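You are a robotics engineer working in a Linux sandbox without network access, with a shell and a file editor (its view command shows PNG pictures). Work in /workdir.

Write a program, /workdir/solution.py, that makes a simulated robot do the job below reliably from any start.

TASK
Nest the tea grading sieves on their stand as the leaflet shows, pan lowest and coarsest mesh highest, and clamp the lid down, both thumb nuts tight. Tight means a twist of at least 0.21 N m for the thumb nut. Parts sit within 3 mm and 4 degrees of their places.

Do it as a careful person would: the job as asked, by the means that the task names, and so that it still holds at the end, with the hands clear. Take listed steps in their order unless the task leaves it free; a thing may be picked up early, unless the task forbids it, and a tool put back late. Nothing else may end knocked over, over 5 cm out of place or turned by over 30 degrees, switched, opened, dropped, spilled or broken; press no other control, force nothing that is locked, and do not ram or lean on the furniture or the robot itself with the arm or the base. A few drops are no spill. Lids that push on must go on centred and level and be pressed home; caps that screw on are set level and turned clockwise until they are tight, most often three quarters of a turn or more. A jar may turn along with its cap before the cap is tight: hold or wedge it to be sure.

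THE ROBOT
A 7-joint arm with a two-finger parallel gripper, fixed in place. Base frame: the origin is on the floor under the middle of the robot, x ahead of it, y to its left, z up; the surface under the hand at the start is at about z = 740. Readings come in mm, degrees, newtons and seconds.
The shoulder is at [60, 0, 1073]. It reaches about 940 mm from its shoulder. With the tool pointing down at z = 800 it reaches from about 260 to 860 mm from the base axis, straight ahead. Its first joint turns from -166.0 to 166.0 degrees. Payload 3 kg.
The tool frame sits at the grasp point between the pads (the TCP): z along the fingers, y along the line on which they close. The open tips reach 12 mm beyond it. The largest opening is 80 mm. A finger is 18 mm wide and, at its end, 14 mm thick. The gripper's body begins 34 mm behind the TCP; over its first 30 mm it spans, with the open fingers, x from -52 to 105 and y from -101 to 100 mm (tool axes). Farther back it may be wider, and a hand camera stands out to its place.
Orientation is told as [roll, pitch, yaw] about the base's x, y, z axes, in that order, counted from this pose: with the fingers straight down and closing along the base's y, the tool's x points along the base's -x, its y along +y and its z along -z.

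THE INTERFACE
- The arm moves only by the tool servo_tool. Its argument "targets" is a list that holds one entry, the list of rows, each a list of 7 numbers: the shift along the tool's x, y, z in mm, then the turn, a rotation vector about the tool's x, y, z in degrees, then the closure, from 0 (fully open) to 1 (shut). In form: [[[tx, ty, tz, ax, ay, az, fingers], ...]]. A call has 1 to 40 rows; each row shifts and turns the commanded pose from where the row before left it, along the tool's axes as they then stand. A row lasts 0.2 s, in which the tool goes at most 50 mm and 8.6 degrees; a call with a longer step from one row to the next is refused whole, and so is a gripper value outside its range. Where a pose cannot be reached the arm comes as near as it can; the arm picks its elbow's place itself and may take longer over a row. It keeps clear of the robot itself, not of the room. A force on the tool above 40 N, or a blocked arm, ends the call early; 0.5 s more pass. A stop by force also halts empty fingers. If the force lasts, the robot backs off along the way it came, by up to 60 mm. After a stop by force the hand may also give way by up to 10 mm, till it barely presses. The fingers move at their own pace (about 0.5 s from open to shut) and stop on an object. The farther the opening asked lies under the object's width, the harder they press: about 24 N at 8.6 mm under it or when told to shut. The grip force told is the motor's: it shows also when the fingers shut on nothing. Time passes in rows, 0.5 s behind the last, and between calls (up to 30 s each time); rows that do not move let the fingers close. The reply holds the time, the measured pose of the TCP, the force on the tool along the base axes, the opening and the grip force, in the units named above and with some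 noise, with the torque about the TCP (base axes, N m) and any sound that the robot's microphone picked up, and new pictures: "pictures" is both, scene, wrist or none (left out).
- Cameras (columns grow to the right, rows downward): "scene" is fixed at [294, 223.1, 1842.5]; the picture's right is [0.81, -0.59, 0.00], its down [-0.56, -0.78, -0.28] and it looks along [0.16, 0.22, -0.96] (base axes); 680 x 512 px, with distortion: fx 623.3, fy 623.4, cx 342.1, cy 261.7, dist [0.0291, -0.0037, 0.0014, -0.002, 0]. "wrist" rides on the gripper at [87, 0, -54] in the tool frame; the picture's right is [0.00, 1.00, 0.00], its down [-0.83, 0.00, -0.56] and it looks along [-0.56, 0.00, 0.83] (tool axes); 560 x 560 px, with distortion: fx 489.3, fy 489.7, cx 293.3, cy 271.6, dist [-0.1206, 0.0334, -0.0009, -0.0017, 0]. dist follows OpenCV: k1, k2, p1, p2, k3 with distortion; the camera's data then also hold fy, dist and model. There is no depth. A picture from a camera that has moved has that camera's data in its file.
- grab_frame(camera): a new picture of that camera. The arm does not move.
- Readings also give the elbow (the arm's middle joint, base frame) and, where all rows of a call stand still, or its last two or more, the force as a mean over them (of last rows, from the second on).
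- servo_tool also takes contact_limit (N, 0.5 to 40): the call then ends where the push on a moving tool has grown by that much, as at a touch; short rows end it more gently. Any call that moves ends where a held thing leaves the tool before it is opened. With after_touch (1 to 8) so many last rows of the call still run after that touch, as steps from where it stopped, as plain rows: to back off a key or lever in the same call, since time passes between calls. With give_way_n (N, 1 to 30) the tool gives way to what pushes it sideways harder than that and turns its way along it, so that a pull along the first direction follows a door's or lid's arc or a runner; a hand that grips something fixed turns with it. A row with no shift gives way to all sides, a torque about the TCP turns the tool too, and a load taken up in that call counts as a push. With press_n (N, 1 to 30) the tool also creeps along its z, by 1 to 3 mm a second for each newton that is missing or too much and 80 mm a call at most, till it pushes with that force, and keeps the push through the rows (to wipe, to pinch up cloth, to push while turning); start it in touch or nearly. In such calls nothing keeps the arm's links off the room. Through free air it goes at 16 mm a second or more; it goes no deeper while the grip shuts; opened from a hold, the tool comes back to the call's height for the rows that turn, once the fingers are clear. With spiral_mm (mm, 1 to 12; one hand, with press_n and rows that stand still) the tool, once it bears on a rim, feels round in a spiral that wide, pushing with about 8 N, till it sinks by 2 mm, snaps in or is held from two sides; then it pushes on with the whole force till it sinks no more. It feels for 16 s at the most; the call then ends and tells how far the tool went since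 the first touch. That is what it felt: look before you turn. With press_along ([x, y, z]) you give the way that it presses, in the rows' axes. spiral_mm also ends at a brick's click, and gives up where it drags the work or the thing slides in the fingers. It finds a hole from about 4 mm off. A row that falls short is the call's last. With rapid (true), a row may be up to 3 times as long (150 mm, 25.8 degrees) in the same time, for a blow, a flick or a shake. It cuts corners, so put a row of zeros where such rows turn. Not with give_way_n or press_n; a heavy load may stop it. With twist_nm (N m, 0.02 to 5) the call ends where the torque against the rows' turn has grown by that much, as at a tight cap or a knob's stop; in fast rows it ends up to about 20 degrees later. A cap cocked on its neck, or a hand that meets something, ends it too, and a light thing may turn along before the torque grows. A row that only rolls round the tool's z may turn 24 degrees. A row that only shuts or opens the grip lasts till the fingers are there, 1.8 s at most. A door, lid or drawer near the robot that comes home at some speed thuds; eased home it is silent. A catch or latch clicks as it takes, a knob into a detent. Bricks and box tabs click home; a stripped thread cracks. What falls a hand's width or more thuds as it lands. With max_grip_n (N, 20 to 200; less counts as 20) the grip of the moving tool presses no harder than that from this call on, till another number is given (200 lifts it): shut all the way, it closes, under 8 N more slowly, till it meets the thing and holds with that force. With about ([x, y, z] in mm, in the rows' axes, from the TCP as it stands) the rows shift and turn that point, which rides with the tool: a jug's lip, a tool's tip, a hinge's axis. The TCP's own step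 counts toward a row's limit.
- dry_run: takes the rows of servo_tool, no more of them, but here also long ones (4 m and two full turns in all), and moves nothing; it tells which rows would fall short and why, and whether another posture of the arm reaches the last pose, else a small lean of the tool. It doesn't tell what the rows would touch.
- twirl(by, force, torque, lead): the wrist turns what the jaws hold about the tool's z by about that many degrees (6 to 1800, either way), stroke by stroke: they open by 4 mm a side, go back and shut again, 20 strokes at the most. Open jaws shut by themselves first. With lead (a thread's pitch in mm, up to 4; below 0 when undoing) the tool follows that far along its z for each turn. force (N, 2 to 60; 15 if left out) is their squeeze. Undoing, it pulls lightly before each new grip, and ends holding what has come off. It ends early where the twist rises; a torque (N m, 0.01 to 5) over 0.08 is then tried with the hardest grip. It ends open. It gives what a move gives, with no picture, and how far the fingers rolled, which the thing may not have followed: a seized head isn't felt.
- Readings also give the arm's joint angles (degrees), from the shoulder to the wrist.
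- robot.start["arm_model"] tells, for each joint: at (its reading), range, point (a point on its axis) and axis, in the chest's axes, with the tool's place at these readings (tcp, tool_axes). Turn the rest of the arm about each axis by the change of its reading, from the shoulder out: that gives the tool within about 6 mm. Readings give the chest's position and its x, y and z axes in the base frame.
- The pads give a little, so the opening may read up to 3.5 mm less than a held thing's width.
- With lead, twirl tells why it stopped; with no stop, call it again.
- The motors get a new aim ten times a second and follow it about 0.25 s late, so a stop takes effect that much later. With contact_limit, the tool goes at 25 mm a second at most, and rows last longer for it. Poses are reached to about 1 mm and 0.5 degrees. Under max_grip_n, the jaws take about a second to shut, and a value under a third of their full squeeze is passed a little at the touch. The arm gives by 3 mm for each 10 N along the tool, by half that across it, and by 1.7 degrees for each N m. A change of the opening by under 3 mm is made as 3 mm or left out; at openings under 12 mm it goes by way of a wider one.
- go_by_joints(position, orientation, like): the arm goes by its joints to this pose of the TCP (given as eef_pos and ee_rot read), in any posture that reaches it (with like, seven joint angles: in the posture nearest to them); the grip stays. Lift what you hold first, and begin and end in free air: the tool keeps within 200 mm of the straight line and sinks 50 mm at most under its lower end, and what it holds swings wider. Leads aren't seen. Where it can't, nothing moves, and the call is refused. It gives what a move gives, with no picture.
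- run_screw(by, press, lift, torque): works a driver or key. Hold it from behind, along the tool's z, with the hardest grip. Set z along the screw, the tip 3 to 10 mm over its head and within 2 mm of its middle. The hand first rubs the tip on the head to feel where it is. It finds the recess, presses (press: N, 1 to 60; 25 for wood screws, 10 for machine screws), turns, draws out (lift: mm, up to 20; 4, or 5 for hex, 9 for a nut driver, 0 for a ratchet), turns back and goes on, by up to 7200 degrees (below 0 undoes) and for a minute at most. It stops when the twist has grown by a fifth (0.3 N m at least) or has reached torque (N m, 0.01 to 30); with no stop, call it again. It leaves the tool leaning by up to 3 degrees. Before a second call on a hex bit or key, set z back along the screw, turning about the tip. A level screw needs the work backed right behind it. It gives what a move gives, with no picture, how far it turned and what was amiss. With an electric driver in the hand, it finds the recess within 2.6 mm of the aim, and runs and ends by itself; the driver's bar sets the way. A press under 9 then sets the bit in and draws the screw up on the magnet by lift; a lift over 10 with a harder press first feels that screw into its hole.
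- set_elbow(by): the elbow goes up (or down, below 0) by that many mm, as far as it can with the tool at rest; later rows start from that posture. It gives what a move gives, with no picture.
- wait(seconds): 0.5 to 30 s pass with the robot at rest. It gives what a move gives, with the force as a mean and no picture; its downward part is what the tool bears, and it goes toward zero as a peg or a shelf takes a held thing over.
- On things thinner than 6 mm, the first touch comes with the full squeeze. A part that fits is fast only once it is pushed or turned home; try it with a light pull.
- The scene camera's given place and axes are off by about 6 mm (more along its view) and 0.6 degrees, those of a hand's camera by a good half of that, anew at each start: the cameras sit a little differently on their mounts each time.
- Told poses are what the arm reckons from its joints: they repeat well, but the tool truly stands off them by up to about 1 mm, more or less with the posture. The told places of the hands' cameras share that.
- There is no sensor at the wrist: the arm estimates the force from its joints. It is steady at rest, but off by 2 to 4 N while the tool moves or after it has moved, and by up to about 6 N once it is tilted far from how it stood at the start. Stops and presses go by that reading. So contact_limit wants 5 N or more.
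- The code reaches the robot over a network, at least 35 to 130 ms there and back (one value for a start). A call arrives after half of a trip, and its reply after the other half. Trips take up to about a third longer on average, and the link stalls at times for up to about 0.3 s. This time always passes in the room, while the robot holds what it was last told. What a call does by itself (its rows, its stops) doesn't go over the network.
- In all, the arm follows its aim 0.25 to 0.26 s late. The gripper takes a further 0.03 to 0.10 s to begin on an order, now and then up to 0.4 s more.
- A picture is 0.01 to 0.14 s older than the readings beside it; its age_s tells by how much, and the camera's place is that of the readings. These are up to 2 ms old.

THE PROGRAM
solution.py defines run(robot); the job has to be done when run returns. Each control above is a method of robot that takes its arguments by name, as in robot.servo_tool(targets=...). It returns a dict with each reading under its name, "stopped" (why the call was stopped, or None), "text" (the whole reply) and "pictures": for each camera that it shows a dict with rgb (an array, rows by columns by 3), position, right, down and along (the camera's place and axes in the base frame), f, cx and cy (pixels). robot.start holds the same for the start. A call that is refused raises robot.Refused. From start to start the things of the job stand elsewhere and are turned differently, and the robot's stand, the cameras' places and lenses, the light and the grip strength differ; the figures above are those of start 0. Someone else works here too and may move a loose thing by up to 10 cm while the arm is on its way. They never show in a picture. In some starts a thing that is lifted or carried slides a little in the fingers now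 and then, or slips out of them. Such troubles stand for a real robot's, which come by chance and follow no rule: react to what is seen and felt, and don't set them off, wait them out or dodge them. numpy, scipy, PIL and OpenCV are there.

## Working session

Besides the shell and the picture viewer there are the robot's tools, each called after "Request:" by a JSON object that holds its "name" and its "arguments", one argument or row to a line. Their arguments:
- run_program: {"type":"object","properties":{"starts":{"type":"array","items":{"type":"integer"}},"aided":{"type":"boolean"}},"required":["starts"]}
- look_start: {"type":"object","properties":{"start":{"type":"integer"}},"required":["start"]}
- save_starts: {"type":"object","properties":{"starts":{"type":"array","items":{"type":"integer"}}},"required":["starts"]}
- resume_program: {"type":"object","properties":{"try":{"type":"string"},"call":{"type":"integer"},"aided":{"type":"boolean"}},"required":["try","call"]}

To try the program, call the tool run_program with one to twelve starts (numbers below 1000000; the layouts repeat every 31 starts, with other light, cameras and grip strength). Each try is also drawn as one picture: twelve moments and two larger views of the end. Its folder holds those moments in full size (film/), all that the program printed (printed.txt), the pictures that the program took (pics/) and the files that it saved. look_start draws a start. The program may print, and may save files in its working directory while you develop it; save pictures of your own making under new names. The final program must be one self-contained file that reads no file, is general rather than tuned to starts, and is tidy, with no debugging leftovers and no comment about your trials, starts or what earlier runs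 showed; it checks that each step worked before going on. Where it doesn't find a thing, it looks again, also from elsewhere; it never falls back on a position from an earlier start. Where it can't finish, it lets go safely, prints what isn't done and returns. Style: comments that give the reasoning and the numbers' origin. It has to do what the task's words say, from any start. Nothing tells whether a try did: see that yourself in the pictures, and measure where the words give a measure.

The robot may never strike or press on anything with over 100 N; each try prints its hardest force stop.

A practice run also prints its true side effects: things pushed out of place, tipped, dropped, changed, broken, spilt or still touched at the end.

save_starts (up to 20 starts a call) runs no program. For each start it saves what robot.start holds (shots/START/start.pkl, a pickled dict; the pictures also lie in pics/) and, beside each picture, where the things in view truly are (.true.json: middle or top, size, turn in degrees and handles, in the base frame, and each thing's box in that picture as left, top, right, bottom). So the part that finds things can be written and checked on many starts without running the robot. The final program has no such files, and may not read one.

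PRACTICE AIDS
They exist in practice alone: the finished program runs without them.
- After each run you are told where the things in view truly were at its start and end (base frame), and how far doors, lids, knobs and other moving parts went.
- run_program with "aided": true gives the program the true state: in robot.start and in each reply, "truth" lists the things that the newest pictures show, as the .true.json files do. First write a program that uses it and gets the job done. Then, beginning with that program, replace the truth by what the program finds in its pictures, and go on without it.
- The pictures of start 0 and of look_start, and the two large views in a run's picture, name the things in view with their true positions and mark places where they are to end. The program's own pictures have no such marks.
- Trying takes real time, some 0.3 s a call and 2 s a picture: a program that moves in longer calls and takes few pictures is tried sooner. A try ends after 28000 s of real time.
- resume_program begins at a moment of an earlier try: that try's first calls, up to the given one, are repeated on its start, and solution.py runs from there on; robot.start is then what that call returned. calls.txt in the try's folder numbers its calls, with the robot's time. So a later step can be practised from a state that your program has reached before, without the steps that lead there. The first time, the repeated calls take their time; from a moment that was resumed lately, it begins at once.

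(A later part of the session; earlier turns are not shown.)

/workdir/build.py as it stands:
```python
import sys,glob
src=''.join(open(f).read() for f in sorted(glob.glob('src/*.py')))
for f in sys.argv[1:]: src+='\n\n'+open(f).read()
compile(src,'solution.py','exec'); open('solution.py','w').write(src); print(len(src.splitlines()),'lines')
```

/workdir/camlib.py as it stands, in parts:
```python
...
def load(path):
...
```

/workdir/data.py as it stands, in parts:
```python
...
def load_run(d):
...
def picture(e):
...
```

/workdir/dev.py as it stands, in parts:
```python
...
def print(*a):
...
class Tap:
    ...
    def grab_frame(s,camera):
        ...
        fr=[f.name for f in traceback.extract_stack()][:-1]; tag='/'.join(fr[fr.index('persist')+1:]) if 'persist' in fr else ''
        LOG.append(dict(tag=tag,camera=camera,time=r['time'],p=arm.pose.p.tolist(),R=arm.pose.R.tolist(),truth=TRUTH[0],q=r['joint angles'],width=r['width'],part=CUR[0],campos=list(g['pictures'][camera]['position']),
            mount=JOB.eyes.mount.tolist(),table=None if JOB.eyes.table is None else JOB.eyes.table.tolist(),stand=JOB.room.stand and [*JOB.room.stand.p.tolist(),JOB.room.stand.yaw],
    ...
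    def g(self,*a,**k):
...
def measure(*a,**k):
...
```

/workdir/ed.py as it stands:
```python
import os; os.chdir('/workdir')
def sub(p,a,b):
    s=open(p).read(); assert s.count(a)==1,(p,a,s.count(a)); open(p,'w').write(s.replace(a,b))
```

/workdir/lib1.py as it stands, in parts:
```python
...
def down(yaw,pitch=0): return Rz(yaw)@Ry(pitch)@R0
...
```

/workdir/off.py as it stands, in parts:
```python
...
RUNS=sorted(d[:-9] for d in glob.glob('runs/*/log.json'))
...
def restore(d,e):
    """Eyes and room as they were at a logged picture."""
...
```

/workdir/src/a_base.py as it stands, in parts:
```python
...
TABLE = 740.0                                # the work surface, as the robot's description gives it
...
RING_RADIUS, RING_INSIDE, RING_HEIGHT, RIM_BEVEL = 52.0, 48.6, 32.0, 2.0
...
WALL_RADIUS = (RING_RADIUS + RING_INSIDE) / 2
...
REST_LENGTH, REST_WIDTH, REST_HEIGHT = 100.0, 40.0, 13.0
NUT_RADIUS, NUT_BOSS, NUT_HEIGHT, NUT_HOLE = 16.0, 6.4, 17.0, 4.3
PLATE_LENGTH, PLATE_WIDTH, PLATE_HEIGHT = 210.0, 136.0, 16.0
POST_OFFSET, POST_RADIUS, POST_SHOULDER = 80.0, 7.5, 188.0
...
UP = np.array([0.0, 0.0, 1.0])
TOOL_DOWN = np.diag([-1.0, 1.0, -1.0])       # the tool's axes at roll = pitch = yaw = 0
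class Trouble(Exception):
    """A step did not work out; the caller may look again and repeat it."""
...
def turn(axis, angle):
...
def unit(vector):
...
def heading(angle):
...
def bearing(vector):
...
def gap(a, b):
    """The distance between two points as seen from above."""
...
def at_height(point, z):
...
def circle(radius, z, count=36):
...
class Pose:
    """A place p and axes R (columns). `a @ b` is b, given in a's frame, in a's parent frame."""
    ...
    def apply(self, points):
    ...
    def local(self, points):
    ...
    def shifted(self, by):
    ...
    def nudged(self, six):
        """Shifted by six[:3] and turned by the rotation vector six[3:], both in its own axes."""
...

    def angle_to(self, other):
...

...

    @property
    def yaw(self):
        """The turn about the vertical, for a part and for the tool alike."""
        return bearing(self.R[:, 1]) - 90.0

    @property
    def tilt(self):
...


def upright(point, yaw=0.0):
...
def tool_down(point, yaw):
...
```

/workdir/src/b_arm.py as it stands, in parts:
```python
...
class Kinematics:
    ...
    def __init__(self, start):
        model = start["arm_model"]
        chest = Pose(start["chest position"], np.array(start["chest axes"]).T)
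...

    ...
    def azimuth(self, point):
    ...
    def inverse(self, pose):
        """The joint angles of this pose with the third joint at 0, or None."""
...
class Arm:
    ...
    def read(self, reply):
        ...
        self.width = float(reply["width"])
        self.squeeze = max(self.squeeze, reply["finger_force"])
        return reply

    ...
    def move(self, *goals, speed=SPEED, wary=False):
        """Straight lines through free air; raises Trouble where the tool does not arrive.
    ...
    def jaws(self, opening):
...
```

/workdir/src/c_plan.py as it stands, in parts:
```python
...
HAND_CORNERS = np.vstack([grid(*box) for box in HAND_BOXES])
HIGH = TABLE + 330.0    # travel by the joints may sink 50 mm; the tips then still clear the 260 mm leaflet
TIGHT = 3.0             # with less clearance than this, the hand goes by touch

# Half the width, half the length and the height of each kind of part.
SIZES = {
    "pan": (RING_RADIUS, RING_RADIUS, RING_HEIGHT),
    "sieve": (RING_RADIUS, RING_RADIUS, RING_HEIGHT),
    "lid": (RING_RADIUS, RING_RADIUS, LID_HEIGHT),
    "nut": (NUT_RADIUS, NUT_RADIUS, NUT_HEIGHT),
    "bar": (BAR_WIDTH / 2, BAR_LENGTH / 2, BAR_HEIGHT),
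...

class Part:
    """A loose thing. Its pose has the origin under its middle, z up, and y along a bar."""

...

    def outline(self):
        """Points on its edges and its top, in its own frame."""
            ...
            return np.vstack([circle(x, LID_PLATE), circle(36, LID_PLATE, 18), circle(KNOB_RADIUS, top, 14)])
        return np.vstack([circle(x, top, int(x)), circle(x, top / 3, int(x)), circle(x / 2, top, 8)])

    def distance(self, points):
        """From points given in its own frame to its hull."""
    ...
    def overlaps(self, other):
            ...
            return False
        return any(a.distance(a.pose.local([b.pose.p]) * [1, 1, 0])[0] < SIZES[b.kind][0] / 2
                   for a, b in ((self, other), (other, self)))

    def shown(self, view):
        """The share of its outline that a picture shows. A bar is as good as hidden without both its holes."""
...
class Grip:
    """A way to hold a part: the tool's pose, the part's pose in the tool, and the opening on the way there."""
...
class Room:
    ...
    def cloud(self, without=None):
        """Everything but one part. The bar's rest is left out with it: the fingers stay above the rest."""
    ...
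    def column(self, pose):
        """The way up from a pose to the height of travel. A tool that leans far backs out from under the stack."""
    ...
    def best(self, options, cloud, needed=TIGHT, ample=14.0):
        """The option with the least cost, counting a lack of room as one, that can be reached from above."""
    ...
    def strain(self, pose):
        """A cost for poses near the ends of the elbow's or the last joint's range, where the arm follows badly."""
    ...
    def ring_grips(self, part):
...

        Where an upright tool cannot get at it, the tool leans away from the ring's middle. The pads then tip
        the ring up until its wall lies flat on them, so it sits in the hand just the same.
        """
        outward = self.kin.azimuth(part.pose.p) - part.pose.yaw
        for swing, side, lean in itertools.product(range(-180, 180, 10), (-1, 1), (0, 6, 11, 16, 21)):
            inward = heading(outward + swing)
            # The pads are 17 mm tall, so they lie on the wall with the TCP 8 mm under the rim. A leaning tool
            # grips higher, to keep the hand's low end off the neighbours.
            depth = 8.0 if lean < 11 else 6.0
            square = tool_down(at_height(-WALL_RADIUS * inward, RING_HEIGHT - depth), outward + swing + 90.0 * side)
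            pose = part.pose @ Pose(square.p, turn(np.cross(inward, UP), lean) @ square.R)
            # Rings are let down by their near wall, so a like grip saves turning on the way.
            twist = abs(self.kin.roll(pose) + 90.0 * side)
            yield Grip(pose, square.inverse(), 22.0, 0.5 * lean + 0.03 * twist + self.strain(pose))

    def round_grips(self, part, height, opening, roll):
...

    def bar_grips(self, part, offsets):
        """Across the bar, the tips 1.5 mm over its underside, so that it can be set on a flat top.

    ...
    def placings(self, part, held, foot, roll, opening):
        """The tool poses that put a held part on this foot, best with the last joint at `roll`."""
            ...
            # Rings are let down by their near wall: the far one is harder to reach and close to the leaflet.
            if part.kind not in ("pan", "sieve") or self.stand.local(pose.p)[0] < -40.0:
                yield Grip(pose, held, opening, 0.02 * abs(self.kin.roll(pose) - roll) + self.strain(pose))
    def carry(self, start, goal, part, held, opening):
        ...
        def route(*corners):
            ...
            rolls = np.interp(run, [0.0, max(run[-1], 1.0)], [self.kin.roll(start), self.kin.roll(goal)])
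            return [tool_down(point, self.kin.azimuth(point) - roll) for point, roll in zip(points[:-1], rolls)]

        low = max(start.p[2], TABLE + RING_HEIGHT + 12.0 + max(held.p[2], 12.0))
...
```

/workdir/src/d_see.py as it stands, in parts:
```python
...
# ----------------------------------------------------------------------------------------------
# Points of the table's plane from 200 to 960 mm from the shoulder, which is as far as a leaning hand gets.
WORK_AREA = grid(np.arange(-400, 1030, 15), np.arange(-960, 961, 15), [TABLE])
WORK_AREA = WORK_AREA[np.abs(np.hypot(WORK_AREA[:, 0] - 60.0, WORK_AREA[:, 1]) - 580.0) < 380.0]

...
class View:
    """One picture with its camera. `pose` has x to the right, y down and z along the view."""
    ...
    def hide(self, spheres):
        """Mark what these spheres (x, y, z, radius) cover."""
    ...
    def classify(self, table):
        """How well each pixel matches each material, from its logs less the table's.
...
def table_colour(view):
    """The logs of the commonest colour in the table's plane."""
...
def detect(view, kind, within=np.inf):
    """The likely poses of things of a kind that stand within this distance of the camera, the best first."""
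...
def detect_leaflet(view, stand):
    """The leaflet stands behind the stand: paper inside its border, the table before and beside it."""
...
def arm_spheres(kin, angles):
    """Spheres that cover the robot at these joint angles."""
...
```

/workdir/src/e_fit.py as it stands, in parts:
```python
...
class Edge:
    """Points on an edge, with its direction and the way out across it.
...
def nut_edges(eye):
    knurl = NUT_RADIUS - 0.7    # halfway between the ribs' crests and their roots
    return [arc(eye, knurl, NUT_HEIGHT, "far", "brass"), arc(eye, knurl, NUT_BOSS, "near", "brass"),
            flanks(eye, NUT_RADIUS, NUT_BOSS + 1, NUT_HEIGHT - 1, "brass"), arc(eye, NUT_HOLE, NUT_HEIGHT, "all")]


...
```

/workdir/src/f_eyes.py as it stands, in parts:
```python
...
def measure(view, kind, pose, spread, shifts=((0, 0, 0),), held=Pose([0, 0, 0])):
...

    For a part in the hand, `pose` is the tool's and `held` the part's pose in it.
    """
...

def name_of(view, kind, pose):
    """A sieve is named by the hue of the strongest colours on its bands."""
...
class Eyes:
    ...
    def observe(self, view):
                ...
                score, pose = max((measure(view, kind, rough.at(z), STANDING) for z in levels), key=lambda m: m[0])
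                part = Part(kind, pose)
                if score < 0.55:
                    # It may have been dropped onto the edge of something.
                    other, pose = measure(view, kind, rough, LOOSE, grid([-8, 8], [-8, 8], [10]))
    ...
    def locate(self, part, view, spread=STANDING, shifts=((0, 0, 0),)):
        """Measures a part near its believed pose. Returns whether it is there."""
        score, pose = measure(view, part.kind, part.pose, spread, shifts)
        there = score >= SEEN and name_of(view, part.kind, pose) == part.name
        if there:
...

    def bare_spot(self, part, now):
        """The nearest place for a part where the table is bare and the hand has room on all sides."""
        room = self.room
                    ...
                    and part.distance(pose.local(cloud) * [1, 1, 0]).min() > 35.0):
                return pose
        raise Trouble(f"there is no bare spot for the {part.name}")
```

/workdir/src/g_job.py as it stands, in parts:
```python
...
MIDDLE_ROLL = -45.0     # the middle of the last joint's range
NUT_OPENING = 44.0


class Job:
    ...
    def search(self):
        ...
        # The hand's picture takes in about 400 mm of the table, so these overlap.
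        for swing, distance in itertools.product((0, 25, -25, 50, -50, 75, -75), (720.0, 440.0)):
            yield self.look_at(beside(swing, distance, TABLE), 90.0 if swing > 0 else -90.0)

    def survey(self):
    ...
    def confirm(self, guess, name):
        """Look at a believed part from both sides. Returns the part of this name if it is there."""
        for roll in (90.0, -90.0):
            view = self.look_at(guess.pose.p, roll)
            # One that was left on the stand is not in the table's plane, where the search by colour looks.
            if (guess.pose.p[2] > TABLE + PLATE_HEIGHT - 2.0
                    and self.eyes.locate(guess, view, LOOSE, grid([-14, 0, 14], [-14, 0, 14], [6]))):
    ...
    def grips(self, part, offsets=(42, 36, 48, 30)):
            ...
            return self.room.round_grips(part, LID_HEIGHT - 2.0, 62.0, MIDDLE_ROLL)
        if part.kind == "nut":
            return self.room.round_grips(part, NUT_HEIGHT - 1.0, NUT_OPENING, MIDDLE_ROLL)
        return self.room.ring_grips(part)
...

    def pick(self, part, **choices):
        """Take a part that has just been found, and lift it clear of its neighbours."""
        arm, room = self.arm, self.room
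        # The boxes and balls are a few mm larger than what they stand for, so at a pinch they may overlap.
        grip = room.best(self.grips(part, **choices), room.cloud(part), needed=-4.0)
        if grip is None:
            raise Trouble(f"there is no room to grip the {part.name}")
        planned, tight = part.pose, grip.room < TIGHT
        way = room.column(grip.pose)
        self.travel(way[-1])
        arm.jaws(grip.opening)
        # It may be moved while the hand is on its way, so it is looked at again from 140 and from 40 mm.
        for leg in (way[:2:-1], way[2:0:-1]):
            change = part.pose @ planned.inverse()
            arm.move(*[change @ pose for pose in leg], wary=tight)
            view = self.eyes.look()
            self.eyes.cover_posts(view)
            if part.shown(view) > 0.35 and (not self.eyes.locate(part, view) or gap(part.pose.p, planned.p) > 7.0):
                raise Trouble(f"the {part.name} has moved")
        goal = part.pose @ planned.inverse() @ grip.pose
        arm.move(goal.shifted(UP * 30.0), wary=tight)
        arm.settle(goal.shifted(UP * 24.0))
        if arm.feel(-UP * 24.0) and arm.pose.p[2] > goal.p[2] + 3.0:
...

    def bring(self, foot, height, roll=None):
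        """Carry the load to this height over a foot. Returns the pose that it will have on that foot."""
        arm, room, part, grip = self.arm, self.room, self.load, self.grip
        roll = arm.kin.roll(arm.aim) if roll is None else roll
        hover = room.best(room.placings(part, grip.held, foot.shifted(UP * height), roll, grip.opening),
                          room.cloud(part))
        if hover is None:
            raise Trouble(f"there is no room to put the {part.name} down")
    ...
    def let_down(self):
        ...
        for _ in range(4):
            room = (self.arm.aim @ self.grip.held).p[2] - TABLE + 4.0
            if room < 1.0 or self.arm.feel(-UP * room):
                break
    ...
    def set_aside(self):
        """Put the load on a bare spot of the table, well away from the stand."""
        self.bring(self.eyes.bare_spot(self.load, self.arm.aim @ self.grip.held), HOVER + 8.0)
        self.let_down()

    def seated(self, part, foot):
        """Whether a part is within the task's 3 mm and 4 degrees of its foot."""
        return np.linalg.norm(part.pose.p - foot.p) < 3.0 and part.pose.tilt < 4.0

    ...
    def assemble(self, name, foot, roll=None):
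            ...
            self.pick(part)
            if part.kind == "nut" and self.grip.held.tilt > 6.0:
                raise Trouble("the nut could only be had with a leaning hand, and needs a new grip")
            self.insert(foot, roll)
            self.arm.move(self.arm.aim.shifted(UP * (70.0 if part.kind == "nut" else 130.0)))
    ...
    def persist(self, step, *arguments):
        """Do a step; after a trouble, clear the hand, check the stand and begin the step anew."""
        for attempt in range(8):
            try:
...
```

```bash
cd /workdir && cp -r src src_025 && cat > p1.py <<'E'
from ed import sub
A,B,C,D,Ef,F,G=[f'src/{n}.py' for n in('a_base','b_arm','c_plan','d_see','e_fit','f_eyes','g_job')]
sub(A,"NUT_RADIUS, NUT_BOSS, NUT_HEIGHT, NUT_HOLE = 16.0, 6.4, 17.0, 4.3\n",
"NUT_RADIUS, NUT_HEIGHT, NUT_HOLE = 16.0, 17.0, 4.3\nBOSS_RADIUS, BOSS_HEIGHT = 9.3, 6.4          # the foot under a nut's knurled disc\n")
# ---- planning
sub(C,"TIGHT = 3.0             # with less clearance than this, the hand goes by touch\n",
"TIGHT = 3.0             # with less clearance than this, the hand goes by touch\n"
"LEANS = (-30.0, 45.0)   # leaning further, the camera or the box on the hand's back meets the table before the tips\n"
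"NUT_OPENING = 44.0\n")
sub(G,"NUT_OPENING = 44.0\n","")
sub(C,'''class Part:
''','''def lean_for(held):
    """How far the tool has to lean, about the line on which the jaws close, for its load to be upright."""
    return float(np.degrees(np.arctan2(held.R[0, 2], -held.R[2, 2])))


class Part:
''')
sub(C,'''        return np.vstack([circle(x, top, int(x)), circle(x, top / 3, int(x)), circle(x / 2, top, 8)])
''','''        if self.kind == "nut":
            return np.vstack([circle(x, top, 16), circle(x, BOSS_HEIGHT, 16), circle(BOSS_RADIUS, 0, 8)])
        return np.vstack([circle(x, top, 52), circle(x, top / 3, 52), circle(x / 2, top, 8)])

    @property
    def fallen(self):
        return self.pose.R[2, 2] < np.cos(np.radians(30.0))
''')
sub(C,'''        return any(a.distance(a.pose.local([b.pose.p]) * [1, 1, 0])[0] < SIZES[b.kind][0] / 2
''','''        return any(a.distance(upright(a.pose.p, a.pose.yaw).local([b.pose.p]) * [1, 1, 0])[0] < SIZES[b.kind][0] / 2
''')
sub(C,'''        the ring up until its wall lies flat on them, so it sits in the hand just the same.
        """
        outward = self.kin.azimuth(part.pose.p) - part.pose.yaw
        for swing, side, lean in itertools.product(range(-180, 180, 10), (-1, 1), (0, 6, 11, 16, 21)):
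            inward = heading(outward + swing)
            # The pads are 17 mm tall, so they lie on the wall with the TCP 8 mm under the rim. A leaning tool
            # grips higher, to keep the hand's low end off the neighbours.
            depth = 8.0 if lean < 11 else 6.0
            square = tool_down(at_height(-WALL_RADIUS * inward, RING_HEIGHT - depth), outward + swing + 90.0 * side)
            pose = part.pose @ Pose(square.p, turn(np.cross(inward, UP), lean) @ square.R)
            # Rings are let down by their near wall, so a like grip saves turning on the way.
            twist = abs(self.kin.roll(pose) + 90.0 * side)
            yield Grip(pose, square.inverse(), 22.0, 0.5 * lean + 0.03 * twist + self.strain(pose))
''','''        the ring up until its wall lies flat on them, so it sits in the hand just the same. As a last resort
        it also slants along the wall, which reaches 70 mm further.
        """
        outward = self.kin.azimuth(part.pose.p) - part.pose.yaw
        for swing, side, lean, slant in itertools.product(range(-180, 180, 10), (-1, 1), (0, 6, 11, 16, 21), (0, 25, 45)):
            inward = heading(outward + swing)
            # The pads are 17 mm tall, so they lie on the wall with the TCP 8 mm under the rim. A leaning tool
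            # grips higher, to keep the hand's low end off the neighbours, and a slanting one, to clear the mesh.
            depth = 4.0 if slant else 8.0 if lean < 11 else 6.0
            square = tool_down(at_height(-WALL_RADIUS * inward, RING_HEIGHT - depth), outward + swing + 90.0 * side)
            grip = square.nudged([0, 0, 0, 0, slant, 0])
            pose = part.pose @ Pose(grip.p, turn(np.cross(inward, UP), lean) @ grip.R)
            # Rings are let down by their near wall, so a like grip saves turning on the way.
            twist = abs(self.kin.roll(pose) + 90.0 * side)
            yield Grip(pose, grip.inverse(), 26.0 if slant else 22.0,
                       0.5 * lean + (40.0 + 0.2 * slant) * bool(slant) + 0.03 * twist + self.strain(pose))
''')
sub(C,'''    def bar_grips(self''','''    def righting_grips(self, nut):
        """Across the disc of a nut that has fallen over, leaning so that the hand can turn it back the furthest."""
        disc, axis = nut.pose.apply([0, 0, (BOSS_HEIGHT + NUT_HEIGHT) / 2]), nut.pose.R[:, 2]
        # A leaning finger's corner hangs 15 mm under the TCP.
        point = at_height(disc, max(disc[2] + 5.0, TABLE + 16.5))
        for swing, lean in itertools.product(range(0, 360, 10 if axis[2] < -0.95 else 180), (45, 30, 15, 0, -15, -25)):
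            pose = tool_down(point, bearing(axis) + swing).nudged([0, 0, 0, 0, lean, 0])
            held = pose.inverse() @ nut.pose
            left = abs(lean_for(held) - np.clip(lean_for(held), *LEANS))
            yield Grip(pose, held, NUT_OPENING, 3.0 * left + self.strain(pose))

    def bar_grips(self''')
sub(C,'''self.stand.local(pose.p)[0] < -40.0:''','''(foot.p - pose.p) @ self.stand.R[:, 0] > 40.0:''')
sub(C,'''            return [tool_down(point, self.kin.azimuth(point) - roll) for point, roll in zip(points[:-1], rolls)]
''','''            return [Pose(point, turn(UP, self.kin.azimuth(point) - roll - goal.yaw) @ goal.R)
                    for point, roll in zip(points[:-1], rolls)]
''')
# ---- seeing
sub(D,"from 200 to 960 mm","from 200 to 1000 mm")
sub(D,"np.arange(-400, 1030, 15), np.arange(-960, 961, 15)","np.arange(-400, 1070, 15), np.arange(-1005, 1006, 15)")
sub(D,"- 580.0) < 380.0]","- 600.0) < 400.0]")
sub(Ef,'''    knurl = NUT_RADIUS - 0.7    # halfway between the ribs' crests and their roots
    return [arc(eye, knurl, NUT_HEIGHT, "far", "brass"), arc(eye, knurl, NUT_BOSS, "near", "brass"),
            flanks(eye, NUT_RADIUS, NUT_BOSS + 1, NUT_HEIGHT - 1, "brass"), arc(eye, NUT_HOLE, NUT_HEIGHT, "all")]
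''','''    """From any side, as a nut may have fallen over: the joint outline of its disc and its boss, and its hole."""
    # The disc's radius is taken halfway between the ribs' crests and their roots.
    disc, boss = (NUT_RADIUS - 0.7, BOSS_HEIGHT, NUT_HEIGHT), (BOSS_RADIUS, 0.0, BOSS_HEIGHT)
    edges = []
    for (radius, low, high), (other, other_low, other_high) in ((disc, boss), (boss, disc)):
        for edge in (arc(eye, radius, high, "far" if eye[2] > high else "near", "brass", (1, 1)),
                     arc(eye, radius, low, "far" if eye[2] < low else "near", "brass", (1, -1)),
                     flanks(eye, radius + 0.7 * (radius > other), low + 1, high - 1, "brass")):
            sight = edge.points[:, None] + np.arange(-30, 31)[:, None] * unit(eye)
            free = ((np.hypot(sight[..., 0], sight[..., 1]) > other + 0.5)
                    | (sight[..., 2] < other_low - 0.5) | (sight[..., 2] > other_high + 0.5)).all(1)
            edges.append(Edge(edge.points[free], edge.along[free], edge.out[free], "brass"))
    if abs(unit(eye)[2]) > 0.3:
        edges.append(arc(eye, NUT_HOLE, NUT_HEIGHT if eye[2] > 0 else 0.0, "all"))
    return edges
''')
sub(F,'''def name_of(''','''def fallen_nuts():
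    """The other ways that a nut can lie on a point of the table: on both its edges, on its rim, or upside down."""
    for yaw, tilt in [*itertools.product(range(0, 360, 30), (44.0, 90.0)), (0, 180.0)]:
        nut = Part("nut", Pose([0, 0, 0], turn(UP, yaw) @ turn([0, 1, 0], tilt)))
        disc = nut.pose.apply([0, 0, (BOSS_HEIGHT + NUT_HEIGHT) / 2])
        yield nut.pose.shifted(-at_height(disc, nut.lowest))


def name_of(''')
sub(C,'''    @property
    def fallen(self):''','''    @property
    def lowest(self):
        return min(self.pose.p[2], self.pose.apply(self.outline())[:, 2].min())

    @property
    def fallen(self):''')
sub(F,'''                part = Part(kind, pose)
                if score < 0.55:
''','''                if kind == "nut" and score < 0.75:
                    other = max((measure(view, kind, rough, STANDING[:5] + (15.0,), held=way) for way in fallen_nuts()),
                                key=lambda m: m[0])
                    score, pose = other if other[0] > score + 0.1 else (score, pose)
                part = Part(kind, pose)
                if score < 0.55:
''')
sub(F,'''        score, pose = measure(view, part.kind, part.pose, spread, shifts)
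''','''        level = upright(part.pose.p, part.pose.yaw)
        score, pose = measure(view, part.kind, level, spread, shifts, level.inverse() @ part.pose)
''')
sub(F,'''    def bare_spot(self, part, now):
        """The nearest place for a part where the table is bare and the hand has room on all sides."""''',
'''    def bare_spots(self, part, now):
        """Yields the places for a part where the table is bare on all sides, the nearest first."""''')
sub(F,'''                return pose
        raise Trouble(f"there is no bare spot for the {part.name}")
''','''                yield pose
''')
sub(F,'''    For a part in the hand, `pose` is the tool's and `held` the part's pose in it.''',
'''    The spread and the shifts are along the axes of `pose`, and `held` is the part's pose in those axes.''')
# ---- job
sub(G,'''        for swing, distance in itertools.product((0, 25, -25, 50, -50, 75, -75), (720.0, 440.0)):
            yield self.look_at(beside(swing, distance, TABLE), 90.0 if swing > 0 else -90.0)
''','''        for swing in (0, 25, -25, 50, -50, 75, -75):
            yield self.look_at(beside(swing, 760.0, TABLE), 0.0)
            yield self.look_at(beside(swing, 440.0, TABLE), 90.0 if swing > 0 else -90.0)
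''')
sub(G,'''        """Look at a believed part from both sides. Returns the part of this name if it is there."""
        for roll in (90.0, -90.0):
''','''        """Look at a believed part from up to three sides. Returns the part of this name if it is there."""
        for roll in (90.0, -90.0, 0.0):
''')
sub(G,"if (guess.pose.p[2] > TABLE + PLATE_HEIGHT - 2.0","if (guess.lowest > TABLE + PLATE_HEIGHT - 2.0")
sub(G,'''        if part.kind == "nut":
            return self.room.round_grips''','''        if part.kind == "nut" and part.fallen:
            return self.room.righting_grips(part)
        if part.kind == "nut":
            return self.room.round_grips''')
sub(G,"- TABLE + 4.0\n","- TABLE + 1.0\n")
sub(G,'''        """Put the load on a bare spot of the table, well away from the stand."""
        self.bring(self.eyes.bare_spot(self.load, self.arm.aim @ self.grip.held), HOVER + 8.0)
        self.let_down()
''','''        """Put the load on a bare spot of the table, well away from the stand, and as upright as the hand allows.

        The hand turns a fallen nut by up to 75 degrees. From upside down that tips it onto its rim, which
        takes 68; from there a second turn stands it on its foot.
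        """
        part, grip = self.load, self.grip
        if not LEANS[0] <= lean_for(grip.held) <= LEANS[1] + 10.0:
            tool = Pose([0, 0, 0], TOOL_DOWN @ turn([0, 1, 0], np.clip(lean_for(grip.held), *LEANS)))
            lowest = min(Part(part.kind, tool @ grip.held).lowest, tool.apply(HAND_CORNERS)[:, 2].min() + 3.0)
            grip.held = tool.inverse() @ upright(UP * lowest)
        for foot in itertools.islice(self.eyes.bare_spots(part, self.arm.aim @ grip.held), 0, 60, 3):
            if self.hover(foot, HOVER + 8.0):
                self.bring(foot, HOVER + 8.0)
                return self.let_down()
        raise Trouble(f"there is no bare spot for the {part.name}")
''')
sub(G,'''    def bring(self, foot, height, roll=None):
        """Carry the load to this height over a foot. Returns the pose that it will have on that foot."""
        arm, room, part, grip = self.arm, self.room, self.load, self.grip
        roll = arm.kin.roll(arm.aim) if roll is None else roll
        hover = room.best(room.placings(part, grip.held, foot.shifted(UP * height), roll, grip.opening),
                          room.cloud(part))
''','''    def hover(self, foot, height, roll=None):
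        """The best way to hold the load at this height over a foot, or None."""
        room, part, grip = self.room, self.load, self.grip
        roll = room.kin.roll(self.arm.aim) if roll is None else roll
        return room.best(room.placings(part, grip.held, foot.shifted(UP * height), roll, grip.opening), room.cloud(part))

    def bring(self, foot, height, roll=None):
        """Carry the load to this height over a foot. Returns the pose that it will have on that foot."""
        arm, room, part, grip = self.arm, self.room, self.load, self.grip
        hover = self.hover(foot, height, roll)
''')
sub(G,'''            if part.kind == "nut" and self.grip.held.tilt > 6.0:
                raise Trouble("the nut could only be had with a leaning hand, and needs a new grip")
''','''            if abs(lean_for(self.grip.held)) > (6.0 if part.kind == "nut" else 20.0):
                raise Trouble(f"the {name} could only be had aslant, and needs a new grip")
''')
sub(G,"for attempt in range(8):","for attempt in range(15):")
sub(G,"return np.linalg.norm(part.pose.p - foot.p) < 3.0 and part.pose.tilt < 4.0","return np.linalg.norm(part.pose.p - foot.p) < 3.0 and part.pose.tilt < 4.0 and not part.fallen")
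E
python p1.py && python build.py dev.py && grep -n "NUT_BOSS" src/*.py
cat > t_flip.py <<'E'
from off import *
d=sys.argv[1]; L=load_run(d)
for i in map(int,sys.argv[2:]):
    e=L[i]; E=restore(d,e); v=E.look(); t0=time.time()
    print(i,e['tag'],[(t['centre'],t['tilt']) for t in e['truth'] if t['name']=='thumb nut'])
    E.cover_posts(v); E.cover_stack(v)
    for rough in detect(v,'nut',420):
        ms=[measure(v,'nut',rough,STANDING)]+[measure(v,'nut',rough,STANDING[:5]+(15,),held=w) for w in fallen_nuts()]
        print('  rough',rough.p,'up %.2f down %.2f'%(ms[0][0],ms[-1][0]),'44:',np.array([m[0] for m in ms[1:-1:2]]).max().round(2),'90:',np.array([m[0] for m in ms[2:-1:2]]).max().round(2))
        s,p=max(ms,key=lambda m:m[0]); print('  best',round(s,2),p.apply([0,0,8.5]),p.R[:,2],round(time.time()-t0,1),'s')
E
python t_flip.py runs/025_start92 69 70 71 75 76 77 80 81 82 84
```

```text
1721 lines
69 fit_nut/assemble/g/find/confirm/look_at [([520.0, 52.0, 748.0], 0), ([578.0, -334.0, 748.0], 0)]
  rough [519.29  52.24 740.  ] up 0.86 down 0.74 44: 0.77 90: 0.56
  best 0.86 [519.31  51.38 748.49] [ 0. -0.  1.] 0.8 s
70 fit_nut/assemble/g/pick [([520.0, 52.0, 748.0], 0), ([578.0, -334.0, 748.0], 0)]
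  rough [519.  51. 740.] up 0.87 down 0.53 44: 0.7 90: 0.44
  best 0.87 [519.4   51.31 748.49] [0. 0. 1.] 0.8 s
71 fit_nut/assemble/g/pick [([520.0, 52.0, 748.0], 0), ([578.0, -334.0, 748.0], 0)]
  rough [520.5   52.33 740.  ] up 0.86 down 0.36 44: 0.49 90: 0.49
  best 0.86 [519.45  51.69 748.45] [0. 0. 1.] 0.8 s
75 fit_nut/assemble/g/find/confirm/look_at [([649.0, 70.0, 954.0], 0), ([578.0, -334.0, 748.0], 0)]
  rough [ 577.5 -333.9  740. ] up 0.87 down 0.77 44: 0.77 90: 0.58
  best 0.87 [ 576.8  -334.62  748.49] [-0. -0.  1.] 0.8 s
76 fit_nut/assemble/g/pick [([649.0, 70.0, 954.0], 0), ([578.0, -334.0, 748.0], 0)]
  rough [ 574.43 -335.    740.  ] up 0.83 down 0.54 44: 0.7 90: 0.46
  best 0.83 [ 576.8  -334.71  748.49] [0. 0. 1.] 0.8 s
77 fit_nut/assemble/g/pick [([649.0, 70.0, 954.0], 0), ([578.0, -334.0, 748.0], 0)]
  rough [ 579.69 -335.    740.  ] up 0.86 down 0.32 44: 0.5 90: 0.5
  best 0.86 [ 577.   -334.87  748.47] [0. 0. 1.] 0.8 s
80 fit_nut/assemble/g/find/confirm/look_at [([649.0, 70.0, 954.0], 0), ([603.0, -370.0, 748.0], 180)]
  rough [ 603.2  -366.93  740.  ] up 0.71 down 0.85 44: 0.75 90: 0.62
  best 0.85 [ 601.97 -371.07  748.5 ] [ 0. -0. -1.] 0.8 s
81 fit_nut/assemble/g/pick [([649.0, 70.0, 954.0], 0), ([603.0, -370.0, 748.0], 180)]
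  rough [ 598.71 -371.    740.  ] up 0.46 down 0.82 44: 0.56 90: 0.48
  best 0.82 [ 602.02 -370.87  748.51] [-0. -0. -1.] 0.8 s
82 fit_nut/assemble/g/pick [([649.0, 70.0, 954.0], 0), ([603.0, -370.0, 748.0], 180)]
  rough [ 598.6 -372.   740. ] up 0.32 down 0.87 44: 0.44 90: 0.44
  best 0.87 [ 602.47 -370.83  748.52] [ 0.  0. -1.] 0.8 s
84 fit_nut/assemble/g/find/confirm/look_at [([649.0, 70.0, 954.0], 0), ([603.0, -370.0, 748.0], 180)]
  rough [ 603.73 -368.2   740.  ] up 0.58 down 0.77 44: 0.68 90: 0.59
  best 0.77 [ 601.63 -371.02  748.5 ] [-0. -0. -1.] 0.8 s
```

```bash
cd /workdir && cat > t_flip2.py <<'E'
from off import *
k=int(sys.argv[1])
for d in [r for r in RUNS if r[5:8] in('019','020','025')][k::2]:
    L=load_run(d); out=[]
    for i,e in enumerate(L):
        if not (e['tag'].startswith('fit_nut') and 'confirm' in e['tag']) or (d.endswith('92') and i>=80): continue
        E=restore(d,e); v=E.look(); E.cover_posts(v); E.cover_stack(v)
        for rough in detect(v,'nut',420):
            T=[t for t in e['truth'] if t['name']=='thumb nut' and gap(t['centre'],rough.p)<20]
            ms=[measure(v,'nut',rough,STANDING)]+[measure(v,'nut',rough,STANDING[:5]+(15,),held=w) for w in fallen_nuts()]
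            s=np.array([m[0] for m in ms])
            out.append(f"{'T' if T else 'F'} {s[0]:.2f}/{s[-1]:.2f}/{s[1:-1:2].max():.2f}/{s[2:-1:2].max():.2f}"+(' !!' if s[1:].max()>s[0]-0.03 else ''))
    print(d[5:],' | '.join(out),flush=True)
E
(python t_flip2.py 0 > b1.txt & python t_flip2.py 1 > b2.txt; wait); cat b1.txt b2.txt
```

```text
020_start62 T 0.77/0.66/0.67/0.50 | T 0.88/0.77/0.66/0.78 | T 0.83/0.72/0.76/0.53
020_start64 T 0.61/0.55/0.54/0.44 | T 0.87/0.75/0.77/0.58 | T 0.73/0.65/0.61/0.49
020_start66 T 0.86/0.78/0.56/0.57 | T 0.60/0.54/0.50/0.48 | T 0.68/0.62/0.55/0.50
020_start68 T 0.73/0.63/0.66/0.46 | T 0.88/0.75/0.63/0.78 | T 0.74/0.68/0.64/0.52 | T 0.88/0.80/0.64/0.66 | T 0.75/0.67/0.63/0.52
020_start70 T 0.70/0.62/0.62/0.48 | T 0.88/0.77/0.77/0.55 | T 0.82/0.68/0.68/0.51
020_start87 T 0.67/0.58/0.58/0.45 | T 0.80/0.70/0.68/0.52
025_start101 T 0.65/0.62/0.60/0.48 | T 0.87/0.77/0.77/0.58 | T 0.67/0.63/0.63/0.45
025_start110 T 0.86/0.77/0.76/0.59 | T 0.88/0.75/0.70/0.64 | T 0.77/0.69/0.66/0.49 | T 0.76/0.68/0.66/0.49
025_start73 T 0.60/0.49/0.48/0.43 | T 0.61/0.55/0.51/0.46
025_start75 T 0.60/0.53/0.49/0.51 | T 0.75/0.76/0.65/0.56 !! | T 0.76/0.66/0.65/0.49
025_start77 T 0.79/0.66/0.68/0.54 | T 0.87/0.77/0.60/0.76 | T 0.79/0.70/0.69/0.56
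025_start92 T 0.81/0.71/0.71/0.62 | T 0.86/0.74/0.77/0.56 | T 0.87/0.77/0.77/0.58
020_start63 T 0.86/0.73/0.68/0.63 | T 0.80/0.69/0.68/0.54 | T 0.81/0.68/0.70/0.51
020_start65 T 0.70/0.66/0.58/0.51 | T 0.88/0.77/0.66/0.61 | T 0.81/0.75/0.73/0.56
020_start67 T 0.65/0.55/0.50/0.46 | T 0.72/0.67/0.62/0.52
020_start69 T 0.87/0.76/0.60/0.68 | T 0.83/0.74/0.75/0.57 | T 0.88/0.77/0.77/0.58
020_start71 T 0.73/0.69/0.63/0.56 | T 0.84/0.72/0.66/0.73 | T 0.82/0.77/0.77/0.53 | T 0.79/0.74/0.71/0.54
020_start89 T 0.74/0.64/0.60/0.49 | T 0.88/0.75/0.63/0.78 | T 0.84/0.75/0.75/0.51
025_start102 
025_start72 T 0.77/0.68/0.67/0.52 | T 0.82/0.75/0.63/0.58 | T 0.80/0.72/0.71/0.54
025_start74 T 0.63/0.58/0.56/0.44 | T 0.86/0.75/0.68/0.68 | T 0.67/0.59/0.57/0.47
025_start76 T 0.64/0.60/0.55/0.48 | T 0.75/0.69/0.62/0.54
025_start91 T 0.88/0.77/0.71/0.63 | T 0.70/0.59/0.55/0.48 | T 0.70/0.62/0.58/0.46
025_start93 T 0.64/0.57/0.51/0.46 | T 0.89/0.76/0.67/0.76 | T 0.70/0.61/0.56/0.48
```

```bash
cd /workdir && cat > p2.py <<'E'
from ed import sub
A,B,C,D,Ef,F,G=[f'src/{n}.py' for n in('a_base','b_arm','c_plan','d_see','e_fit','f_eyes','g_job')]
sub(F,'''def fallen_nuts():
    """The other ways that a nut can lie on a point of the table: on both its edges, on its rim, or upside down."""
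    for yaw, tilt in [*itertools.product(range(0, 360, 30), (44.0, 90.0)), (0, 180.0)]:
        nut = Part("nut", Pose([0, 0, 0], turn(UP, yaw) @ turn([0, 1, 0], tilt)))
        disc = nut.pose.apply([0, 0, (BOSS_HEIGHT + NUT_HEIGHT) / 2])
        yield nut.pose.shifted(-at_height(disc, nut.lowest))
''','''def reconsider_nut(view, score, pose):
    """The given fit of a nut, or a clearly better one with the nut lying on the table in some other way.

    It can stand, lean on its boss and its disc, lie on its rim, or lie upside down.
    """
    spot, best = upright(at_height(pose.apply(DISC), TABLE)), (score + 0.08, pose)
    for yaw, tilt in [(0, 0.0), *itertools.product(range(0, 360, 30), (44.0, 90.0)), (0, 180.0)]:
        nut = Part("nut", Pose([0, 0, 0], turn(UP, yaw) @ turn([0, 1, 0], tilt)))
        resting = nut.pose.shifted(-at_height(nut.pose.apply(DISC), nut.lowest))
        best = max(best, measure(view, "nut", spot, STANDING[:5] + (15.0,), held=resting), key=lambda m: m[0])
    return (score, pose) if best[1] is pose else best
''')
sub(F,'''                    other = max((measure(view, kind, rough, STANDING[:5] + (15.0,), held=way) for way in fallen_nuts()),
                                key=lambda m: m[0])
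                    score, pose = other if other[0] > score + 0.1 else (score, pose)
''','''                    score, pose = reconsider_nut(view, score, pose)
''')
sub(F,'''        there = score >= SEEN and name_of''','''        if part.kind == "nut" and score < 0.75 and part.lowest < TABLE + 3.0:
            score, pose = reconsider_nut(view, score, pose)
        there = score >= SEEN and name_of''')
sub(A,"# the foot under a nut's knurled disc\n","# the foot under a nut's knurled disc\nDISC = (0.0, 0.0, (BOSS_HEIGHT + NUT_HEIGHT) / 2)\n")
sub(C,"nut.pose.apply([0, 0, (BOSS_HEIGHT + NUT_HEIGHT) / 2])","nut.pose.apply(DISC)")
sub(G,'''    def pick(self, part, **choices):
        """Take a part that has just been found, and lift it clear of its neighbours."""
        arm, room = self.arm, self.room
        # The boxes and balls are a few mm larger than what they stand for, so at a pinch they may overlap.
        grip = room.best(self.grips(part, **choices), room.cloud(part), needed=-4.0)
        if grip is None:
            raise Trouble(f"there is no room to grip the {part.name}")
        planned, tight = part.pose, grip.room < TIGHT
        way = room.column(grip.pose)
        self.travel(way[-1])
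        arm.jaws(grip.opening)
        # It may be moved while the hand is on its way, so it is looked at again from 140 and from 40 mm.
        for leg in (way[:2:-1], way[2:0:-1]):
            change = part.pose @ planned.inverse()
            arm.move(*[change @ pose for pose in leg], wary=tight)
            view = self.eyes.look()
            self.eyes.cover_posts(view)
            if part.shown(view) > 0.35 and (not self.eyes.locate(part, view) or gap(part.pose.p, planned.p) > 7.0):
                raise Trouble(f"the {part.name} has moved")
        goal = part.pose @ planned.inverse() @ grip.pose
        arm.move(goal.shifted(UP * 30.0), wary=tight)
''','''    def approach(self, part, grips):
        """Bring the open hand 40 mm over the best grip. Returns it, or None if the part lies otherwise than it seemed."""
        arm, room = self.arm, self.room
        # The boxes and balls are a few mm larger than what they stand for, so at a pinch they may overlap.
        grip = room.best(grips, room.cloud(part), needed=-4.0)
        if grip is None:
            raise Trouble(f"there is no room to grip the {part.name}")
        planned, way = part.pose, room.column(grip.pose)
        self.travel(way[-1])
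        arm.jaws(grip.opening)
        # It may be moved while the hand is on its way, so it is looked at again from 140 and from 40 mm.
        for leg in (way[:2:-1], way[2:0:-1]):
            change = part.pose @ planned.inverse()
            arm.move(*[change @ pose for pose in leg], wary=grip.room < TIGHT)
            view = self.eyes.look()
            self.eyes.cover_posts(view)
            if part.shown(view) > 0.35 and not self.eyes.locate(part, view):
                raise Trouble(f"the {part.name} has moved")
            if gap(part.pose.p, planned.p) > 7.0 or part.pose.angle_to(planned) > 20.0:
                return None
        grip.pose = part.pose @ planned.inverse() @ grip.pose
        return grip

    def pick(self, part, **choices):
        """Take a part that has just been found, and lift it clear of its neighbours."""
        arm, room = self.arm, self.room
        grip = self.approach(part, self.grips(part, **choices)) or self.approach(part, self.grips(part, **choices))
        if grip is None:
            raise Trouble(f"the {part.name} has moved")
        goal, tight = grip.pose, grip.room < TIGHT
        arm.move(goal.shifted(UP * 30.0), wary=tight)
''')
E
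python p2.py
cat > res.py <<'E'

import pickle
def resume(robot,d,pic,layout,first):
    """Rebuild the job as it was at a logged picture, and go on from a step."""
    st=pickle.load(open(f'/workdir/shots/{layout}/start.pkl','rb')); L=json.load(open(f'/workdir/runs/{d}/log.json')); e=L[pic]
    class R:
        start=dict(robot.start,arm_model=st['arm_model'],pictures=st['pictures']); Refused=robot.Refused
        def __getattr__(s,n): return getattr(robot,n)
    job=Job(R()); E=job.eyes; job.arm.closure=1-job.arm.width/80 if robot.start['finger_force']<5 else 1.0
    E.mount=np.array(e['mount']); E.table=np.array(e['table']); E.calibrated=True; job.room.stand=upright(e['stand'][:3],e['stand'][3])
    for n,placed,p,Rm in e['parts']:
        q=Part(n.split()[-1],Pose(p,Rm)); q.name=n; q.placed=placed; job.room.parts.append(q)
        if n=='nut' and placed: job.nuts[int(np.sign(job.room.stand.local(q.pose.p)[1]))]=q
    import sys; sys.path.insert(0,'/workdir'); import data
    s=[x for x in data.load_run(f'/workdir/runs/{d}')[:pic] if x['camera']=='scene'][0]
    E.scene=v=View(data.picture(s)); v.hide(arm_spheres(job.arm.kin,s['q'])); v.classify(table_colour(v))
    seen=E.spot_stand(v); E.scene_shift=job.room.stand.p-seen.p; v.pose=v.told.shifted(E.scene_shift); job.room.leaflet=detect_leaflet(v,job.room.stand)
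    left=job.plan(); left=left[[s[0] for s in left].index(first):]
    return job,left
def go(job,left,n=99):
    left=left[:n]
    while left and job.persist(*left[0][1:]) is not False: left.pop(0)
    job.withdraw(); print('left',[s[0] for s in left])
E
cat > r92.py <<'E'
def run(robot):
    job,left=resume(robot,'025_start92',79,30,'put the left nut on'); go(job,left,1)
E
python build.py dev.py res.py r92.py
```

```text
1766 lines
```

Request:
{"name": "resume_program", "arguments": {
  "try": "025_start92",
  "call": 313,
  "aided": true
}}

```text
start 92: the program ran to its end; ended at 642 s after 91 calls; force stops 0; side effects: none; picture: runs/026_start92/film.png
truly, at the start (base frame, mm): sieve stand middle [637.0, 149.0, 849.0], turned -82.0 degrees; brass pan middle [724.0, -269.0, 756.0], turned 170.0 degrees; blue sieve middle [627.0, 348.0, 756.0], turned -83.0 degrees; green sieve middle [458.0, -154.0, 756.0], turned -65.0 degrees; yellow sieve middle [752.0, 535.0, 756.0], turned -75.0 degrees; orange sieve middle [661.0, -99.0, 756.0], turned -61.0 degrees; red sieve middle [347.0, 251.0, 756.0], turned -67.0 degrees; sieve lid middle [456.0, 486.0, 753.0], turned 151.0 degrees; clamp bar middle [485.0, 216.0, 758.0], turned -97.0 degrees; thumb nut middle [408.0, 16.0, 748.0], turned -88.0 degrees; thumb nut middle [578.0, -334.0, 748.0], turned -34.0 degrees; bar rest middle [485.0, 216.0, 746.0], turned -97.0 degrees
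truly, at the end (base frame, mm): sieve stand middle [637.0, 149.0, 849.0], turned -82.0 degrees; brass pan middle [637.0, 149.0, 772.0], turned -151.0 degrees; blue sieve middle [638.0, 149.0, 796.0], turned -99.0 degrees; green sieve middle [638.0, 150.0, 820.0], turned -31.0 degrees; yellow sieve middle [637.0, 150.0, 844.0], turned -100.0 degrees; orange sieve middle [638.0, 150.0, 868.0], turned -37.0 degrees; red sieve middle [637.0, 150.0, 892.0], turned -93.0 degrees; sieve lid middle [638.0, 149.0, 913.0], turned 114.0 degrees; clamp bar middle [637.0, 149.0, 933.0], turned 98.0 degrees; thumb nut middle [649.0, 70.0, 954.0], turned -88.0 degrees; thumb nut middle [625.0, 228.0, 954.0], turned -2.0 degrees; bar rest middle [485.0, 216.0, 746.0], turned -97.0 degrees; leaflet middle [893.0, 109.0, 873.0], turned -89.0 degrees
517 nut Trouble: the nut could only be had aslant, and needs a new grip
555 nut Trouble: the nut could only be had aslant, and needs a new grip
592 nut Trouble: stopped in row 6: the held thing left the tool; the commanded pose is now the measured one
641 nut left []
```

```bash
cd /workdir && cut -c1-220 runs/026_start92/detail.txt; cat > sheet2.py <<'E'
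import sys,cv2,numpy as np
from data import *
d=sys.argv[1]; L=load_run(d); ims=[cv2.resize(cv2.imread(L[int(i)]['file']),(320,320),interpolation=cv2.INTER_AREA) for i in sys.argv[2:]]
for im,i in zip(ims,sys.argv[2:]): cv2.putText(im,i,(5,20),0,.6,(0,0,255),2)
while len(ims)%4: ims.append(ims[0]*0)
cv2.imwrite('v/s.png',np.vstack([np.hstack(ims[i:i+4]) for i in range(0,len(ims),4)]))
E
```

```text
  497.9   pic 0 fit_nut/assemble/g/find/confirm/look_at/look
  497.9   observe ['nut [ 601.9 -371.   757. ] 0 ERR [-1.1 -1.   0.5] truetilt 180']
  497.9 found nut [ 601.9 -371.   757. ]
  504.8   pic 1 fit_nut/assemble/g/pick/approach/look
  504.8   locate nut True 0.73 [ 602.1 -370.7  757. ] tilt 0.0 in stand [-110.4 -508.8   17. ] ERR [-0.9 -0.7  0.5] truetilt 180
  507.8   pic 2 fit_nut/assemble/g/pick/approach/look
  507.8   locate nut True 0.70 [ 602.1 -370.8  757. ] tilt 0.0 in stand [-110.4 -508.9   17. ] ERR [-0.9 -0.8  0.5] truetilt 180
  514.8   feel -24.0 False z 757.6
  517.3   pic 3 fit_nut/assemble/g/pick/g/in_hand/look
  517.3   in_hand nut 0.75 change [ 0.6 -0.2  0.1] 0.3deg w 30.2 ERR [-1.  -1.  -0.6] truetilt 180
  517.3 picked nut room 3 lean 45 roll 21
  517.3 Trouble: the nut could only be had aslant, and needs a new grip
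  529.5   feel -25.0 False z 760.9
  530.7 released at [ 590.6 -419.2  759.8]
  537.4   pic 4 look_at/look
  537.4   follow True 0.71 [636.2 148.8 740. ] 8.5
  540.6   pic 5 fit_nut/assemble/g/find/confirm/look_at/look
  540.6   observe ['nut [ 572.3 -425.6  746.5] 44 ERR [-0.5 -0.1  0.6] truetilt 43']
  540.6 found nut [ 572.3 -425.6  746.5]
  546.7   pic 6 fit_nut/assemble/g/pick/approach/look
  546.7   locate nut True 0.88 [ 572.1 -425.6  746.5] tilt 44.0 in stand [-148.1 -558.7    6.5] ERR [-0.7 -0.1  0.6] truetilt 43
  548.6   pic 7 fit_nut/assemble/g/pick/approach/look
  548.6   locate nut True 0.89 [ 572.1 -425.6  746.5] tilt 44.0 in stand [-148.2 -558.7    6.5] ERR [-0.8 -0.1  0.6] truetilt 43
  552.5   feel -24.0 False z 760.8
  555.0   pic 8 fit_nut/assemble/g/pick/g/in_hand/look
  555.0   in_hand nut 0.84 change [ 1.4 -1.  -0.2] 0.9deg w 29.2 ERR [-1.6 -0.3 -0. ] truetilt 43
  555.0 picked nut room 23 lean 30 roll 54
  555.0 Trouble: the nut could only be had aslant, and needs a new grip
  561.6   feel -25.0 False z 757.3
  562.6 released at [ 545.  -414.8  756.1]
  569.2   pic 9 look_at/look
  569.2   follow True 0.70 [636.2 148.8 740. ] 8.5
  573.2   pic 10 fit_nut/assemble/g/find/confirm/look_at/look
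  573.2   observe ['nut [ 544.7 -418.6  740. ] 0 ERR [-1.3 -0.6  0.5] truetilt 0']
  573.2 found nut [ 544.7 -418.6  740. ]
  581.4   pic 11 fit_nut/assemble/g/pick/approach/look
  581.4   locate nut True 0.87 [ 544.9 -418.4  740. ] tilt 0.0 in stand [-174.  -547.5   -0. ] ERR [-1.1 -0.4  0.5] truetilt 0
  583.5   pic 12 fit_nut/assemble/g/pick/approach/look
  583.5   locate nut True 0.89 [ 545.2 -418.7  739.9] tilt 0.0 in stand [-173.7 -547.8   -0.1] ERR [-0.8 -0.7  0.4] truetilt 0
  587.5   feel -24.0 False z 756.4
  590.1   pic 13 fit_nut/assemble/g/pick/g/in_hand/look
  590.1   in_hand nut 0.83 change [ 0.6 -0.1  0.1] 0.4deg w 31.0 ERR [ 0.4 -0.3 -0.6] truetilt 0
  590.1 picked nut room 50 lean 0 roll -45
  592.1   STOP time: 592.1 | eef_pos: [533.3, -339.3, 799.8] | ee_rot: [-0.2, 0.1, 10.0] | wrist_force: [-1.1, -1.6, -1.0] | moment: [0.37, -0.08, 0.08] | width: 0.0 | finger_force: 18.8 | joint angles: [-37.2, 31.1, 1.5
  592.1 Trouble: stopped in row 6: the held thing left the tool; the commanded pose is now the measured one
  594.3 released at [ 533.7 -339.4  799.8]
  600.2   pic 14 look_at/look
  600.2   follow True 0.69 [636.2 148.8 740. ] 8.5
  603.5   pic 15 fit_nut/assemble/g/find/confirm/look_at/look
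  603.5   observe ['nut [ 538.7 -376.5  740. ] 0 ERR [-1.3 -0.5  0.5] truetilt 0']
  603.5 found nut [ 538.7 -376.5  740. ]
  611.6   pic 16 fit_nut/assemble/g/pick/approach/look
  611.6   locate nut True 0.86 [ 539.  -376.6  740. ] tilt 0.0 in stand [-173.6 -505.3   -0. ] ERR [-1.  -0.6  0.5] truetilt 0
  613.5   pic 17 fit_nut/assemble/g/pick/approach/look
  613.5   locate nut True 0.86 [ 539.5 -376.4  740. ] tilt 0.0 in stand [-173.1 -505.2   -0. ] ERR [-0.5 -0.4  0.5] truetilt 0
  617.4   feel -24.0 False z 756.2
  619.9   pic 18 fit_nut/assemble/g/pick/g/in_hand/look
  619.9   in_hand nut 0.83 change [-0.4 -0.1 -0.1] 0.2deg w 30.2 ERR [-0.5 -0.1 -0.6] truetilt 0
  619.9 picked nut room 50 lean 0 roll -45
  631.3   pic 19 fit_nut/assemble/insert/g/in_hand/look
  631.3   in_hand nut 0.81 change [ 0.4  1.  -0. ] 0.1deg w 30.2 ERR [-0.7 -0.   0.2] truetilt 0
  637.6   feel -33.5 False z 961.4
  639.2 released at [625.3 228.  961.4]
  640.7   pic 20 fit_nut/assemble/look
  640.7   locate nut True 0.87 [624.5 227.5 945.4] tilt 1.2 in stand [ -0.   79.6 205.4] ERR [-0.5 -0.3 -0.1] truetilt 0
  641.8 left []
```

```bash
cd /workdir && grep -n " 53[0-9]\.\| 54[0-1]\." runs/026_start92/calls.txt; ls runs/026_start92/pics | head -5
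cat > r92.py <<'E'
def lay(job,tilt):
    nut=job.find('nut'); job.pick(nut); g=job.grip; L=lean_for(g.held)
    lean=[l for l in (L+tilt,L-tilt) if -30<=l<=45]; print('L',L,lean)
    tool=Pose([0,0,0],TOOL_DOWN@turn([0,1,0],lean[0])); low=min(Part('nut',tool@g.held).lowest,tool.apply(HAND_CORNERS)[:,2].min()+3)
    g.held=tool.inverse()@upright(UP*low); job.set_aside()
def run(robot):
    job,left=resume(robot,'025_start92',79,30,'put the left nut on')
    nut=[p for p in job.room.parts if p.kind=='nut' and not p.placed][0]; nut.pose=upright([572,-425,740])
    grips=job.grips
    job.grips=lambda part:[g for g in grips(part) if abs(abs(lean_for(g.held))-60)<14]
    lay(job,90); job.grips=grips
    for roll in (0,-90,-150): job.look_at(nut.pose.p,roll)
    pictures=job.search(); next(pictures)
    go(job,left,1)
E
python build.py dev.py res.py r92.py
```

```text
334:334 530.7 s servo_tool
335:335 534.7 s servo_tool
336:336 537.4 s go_by_joints
337:337 537.5 s grab_frame
338:338 540.6 s go_by_joints
339:339 540.7 s grab_frame
356_wrist.json
356_wrist.png
358_wrist.json
358_wrist.png
362_wrist.json
1778 lines
```

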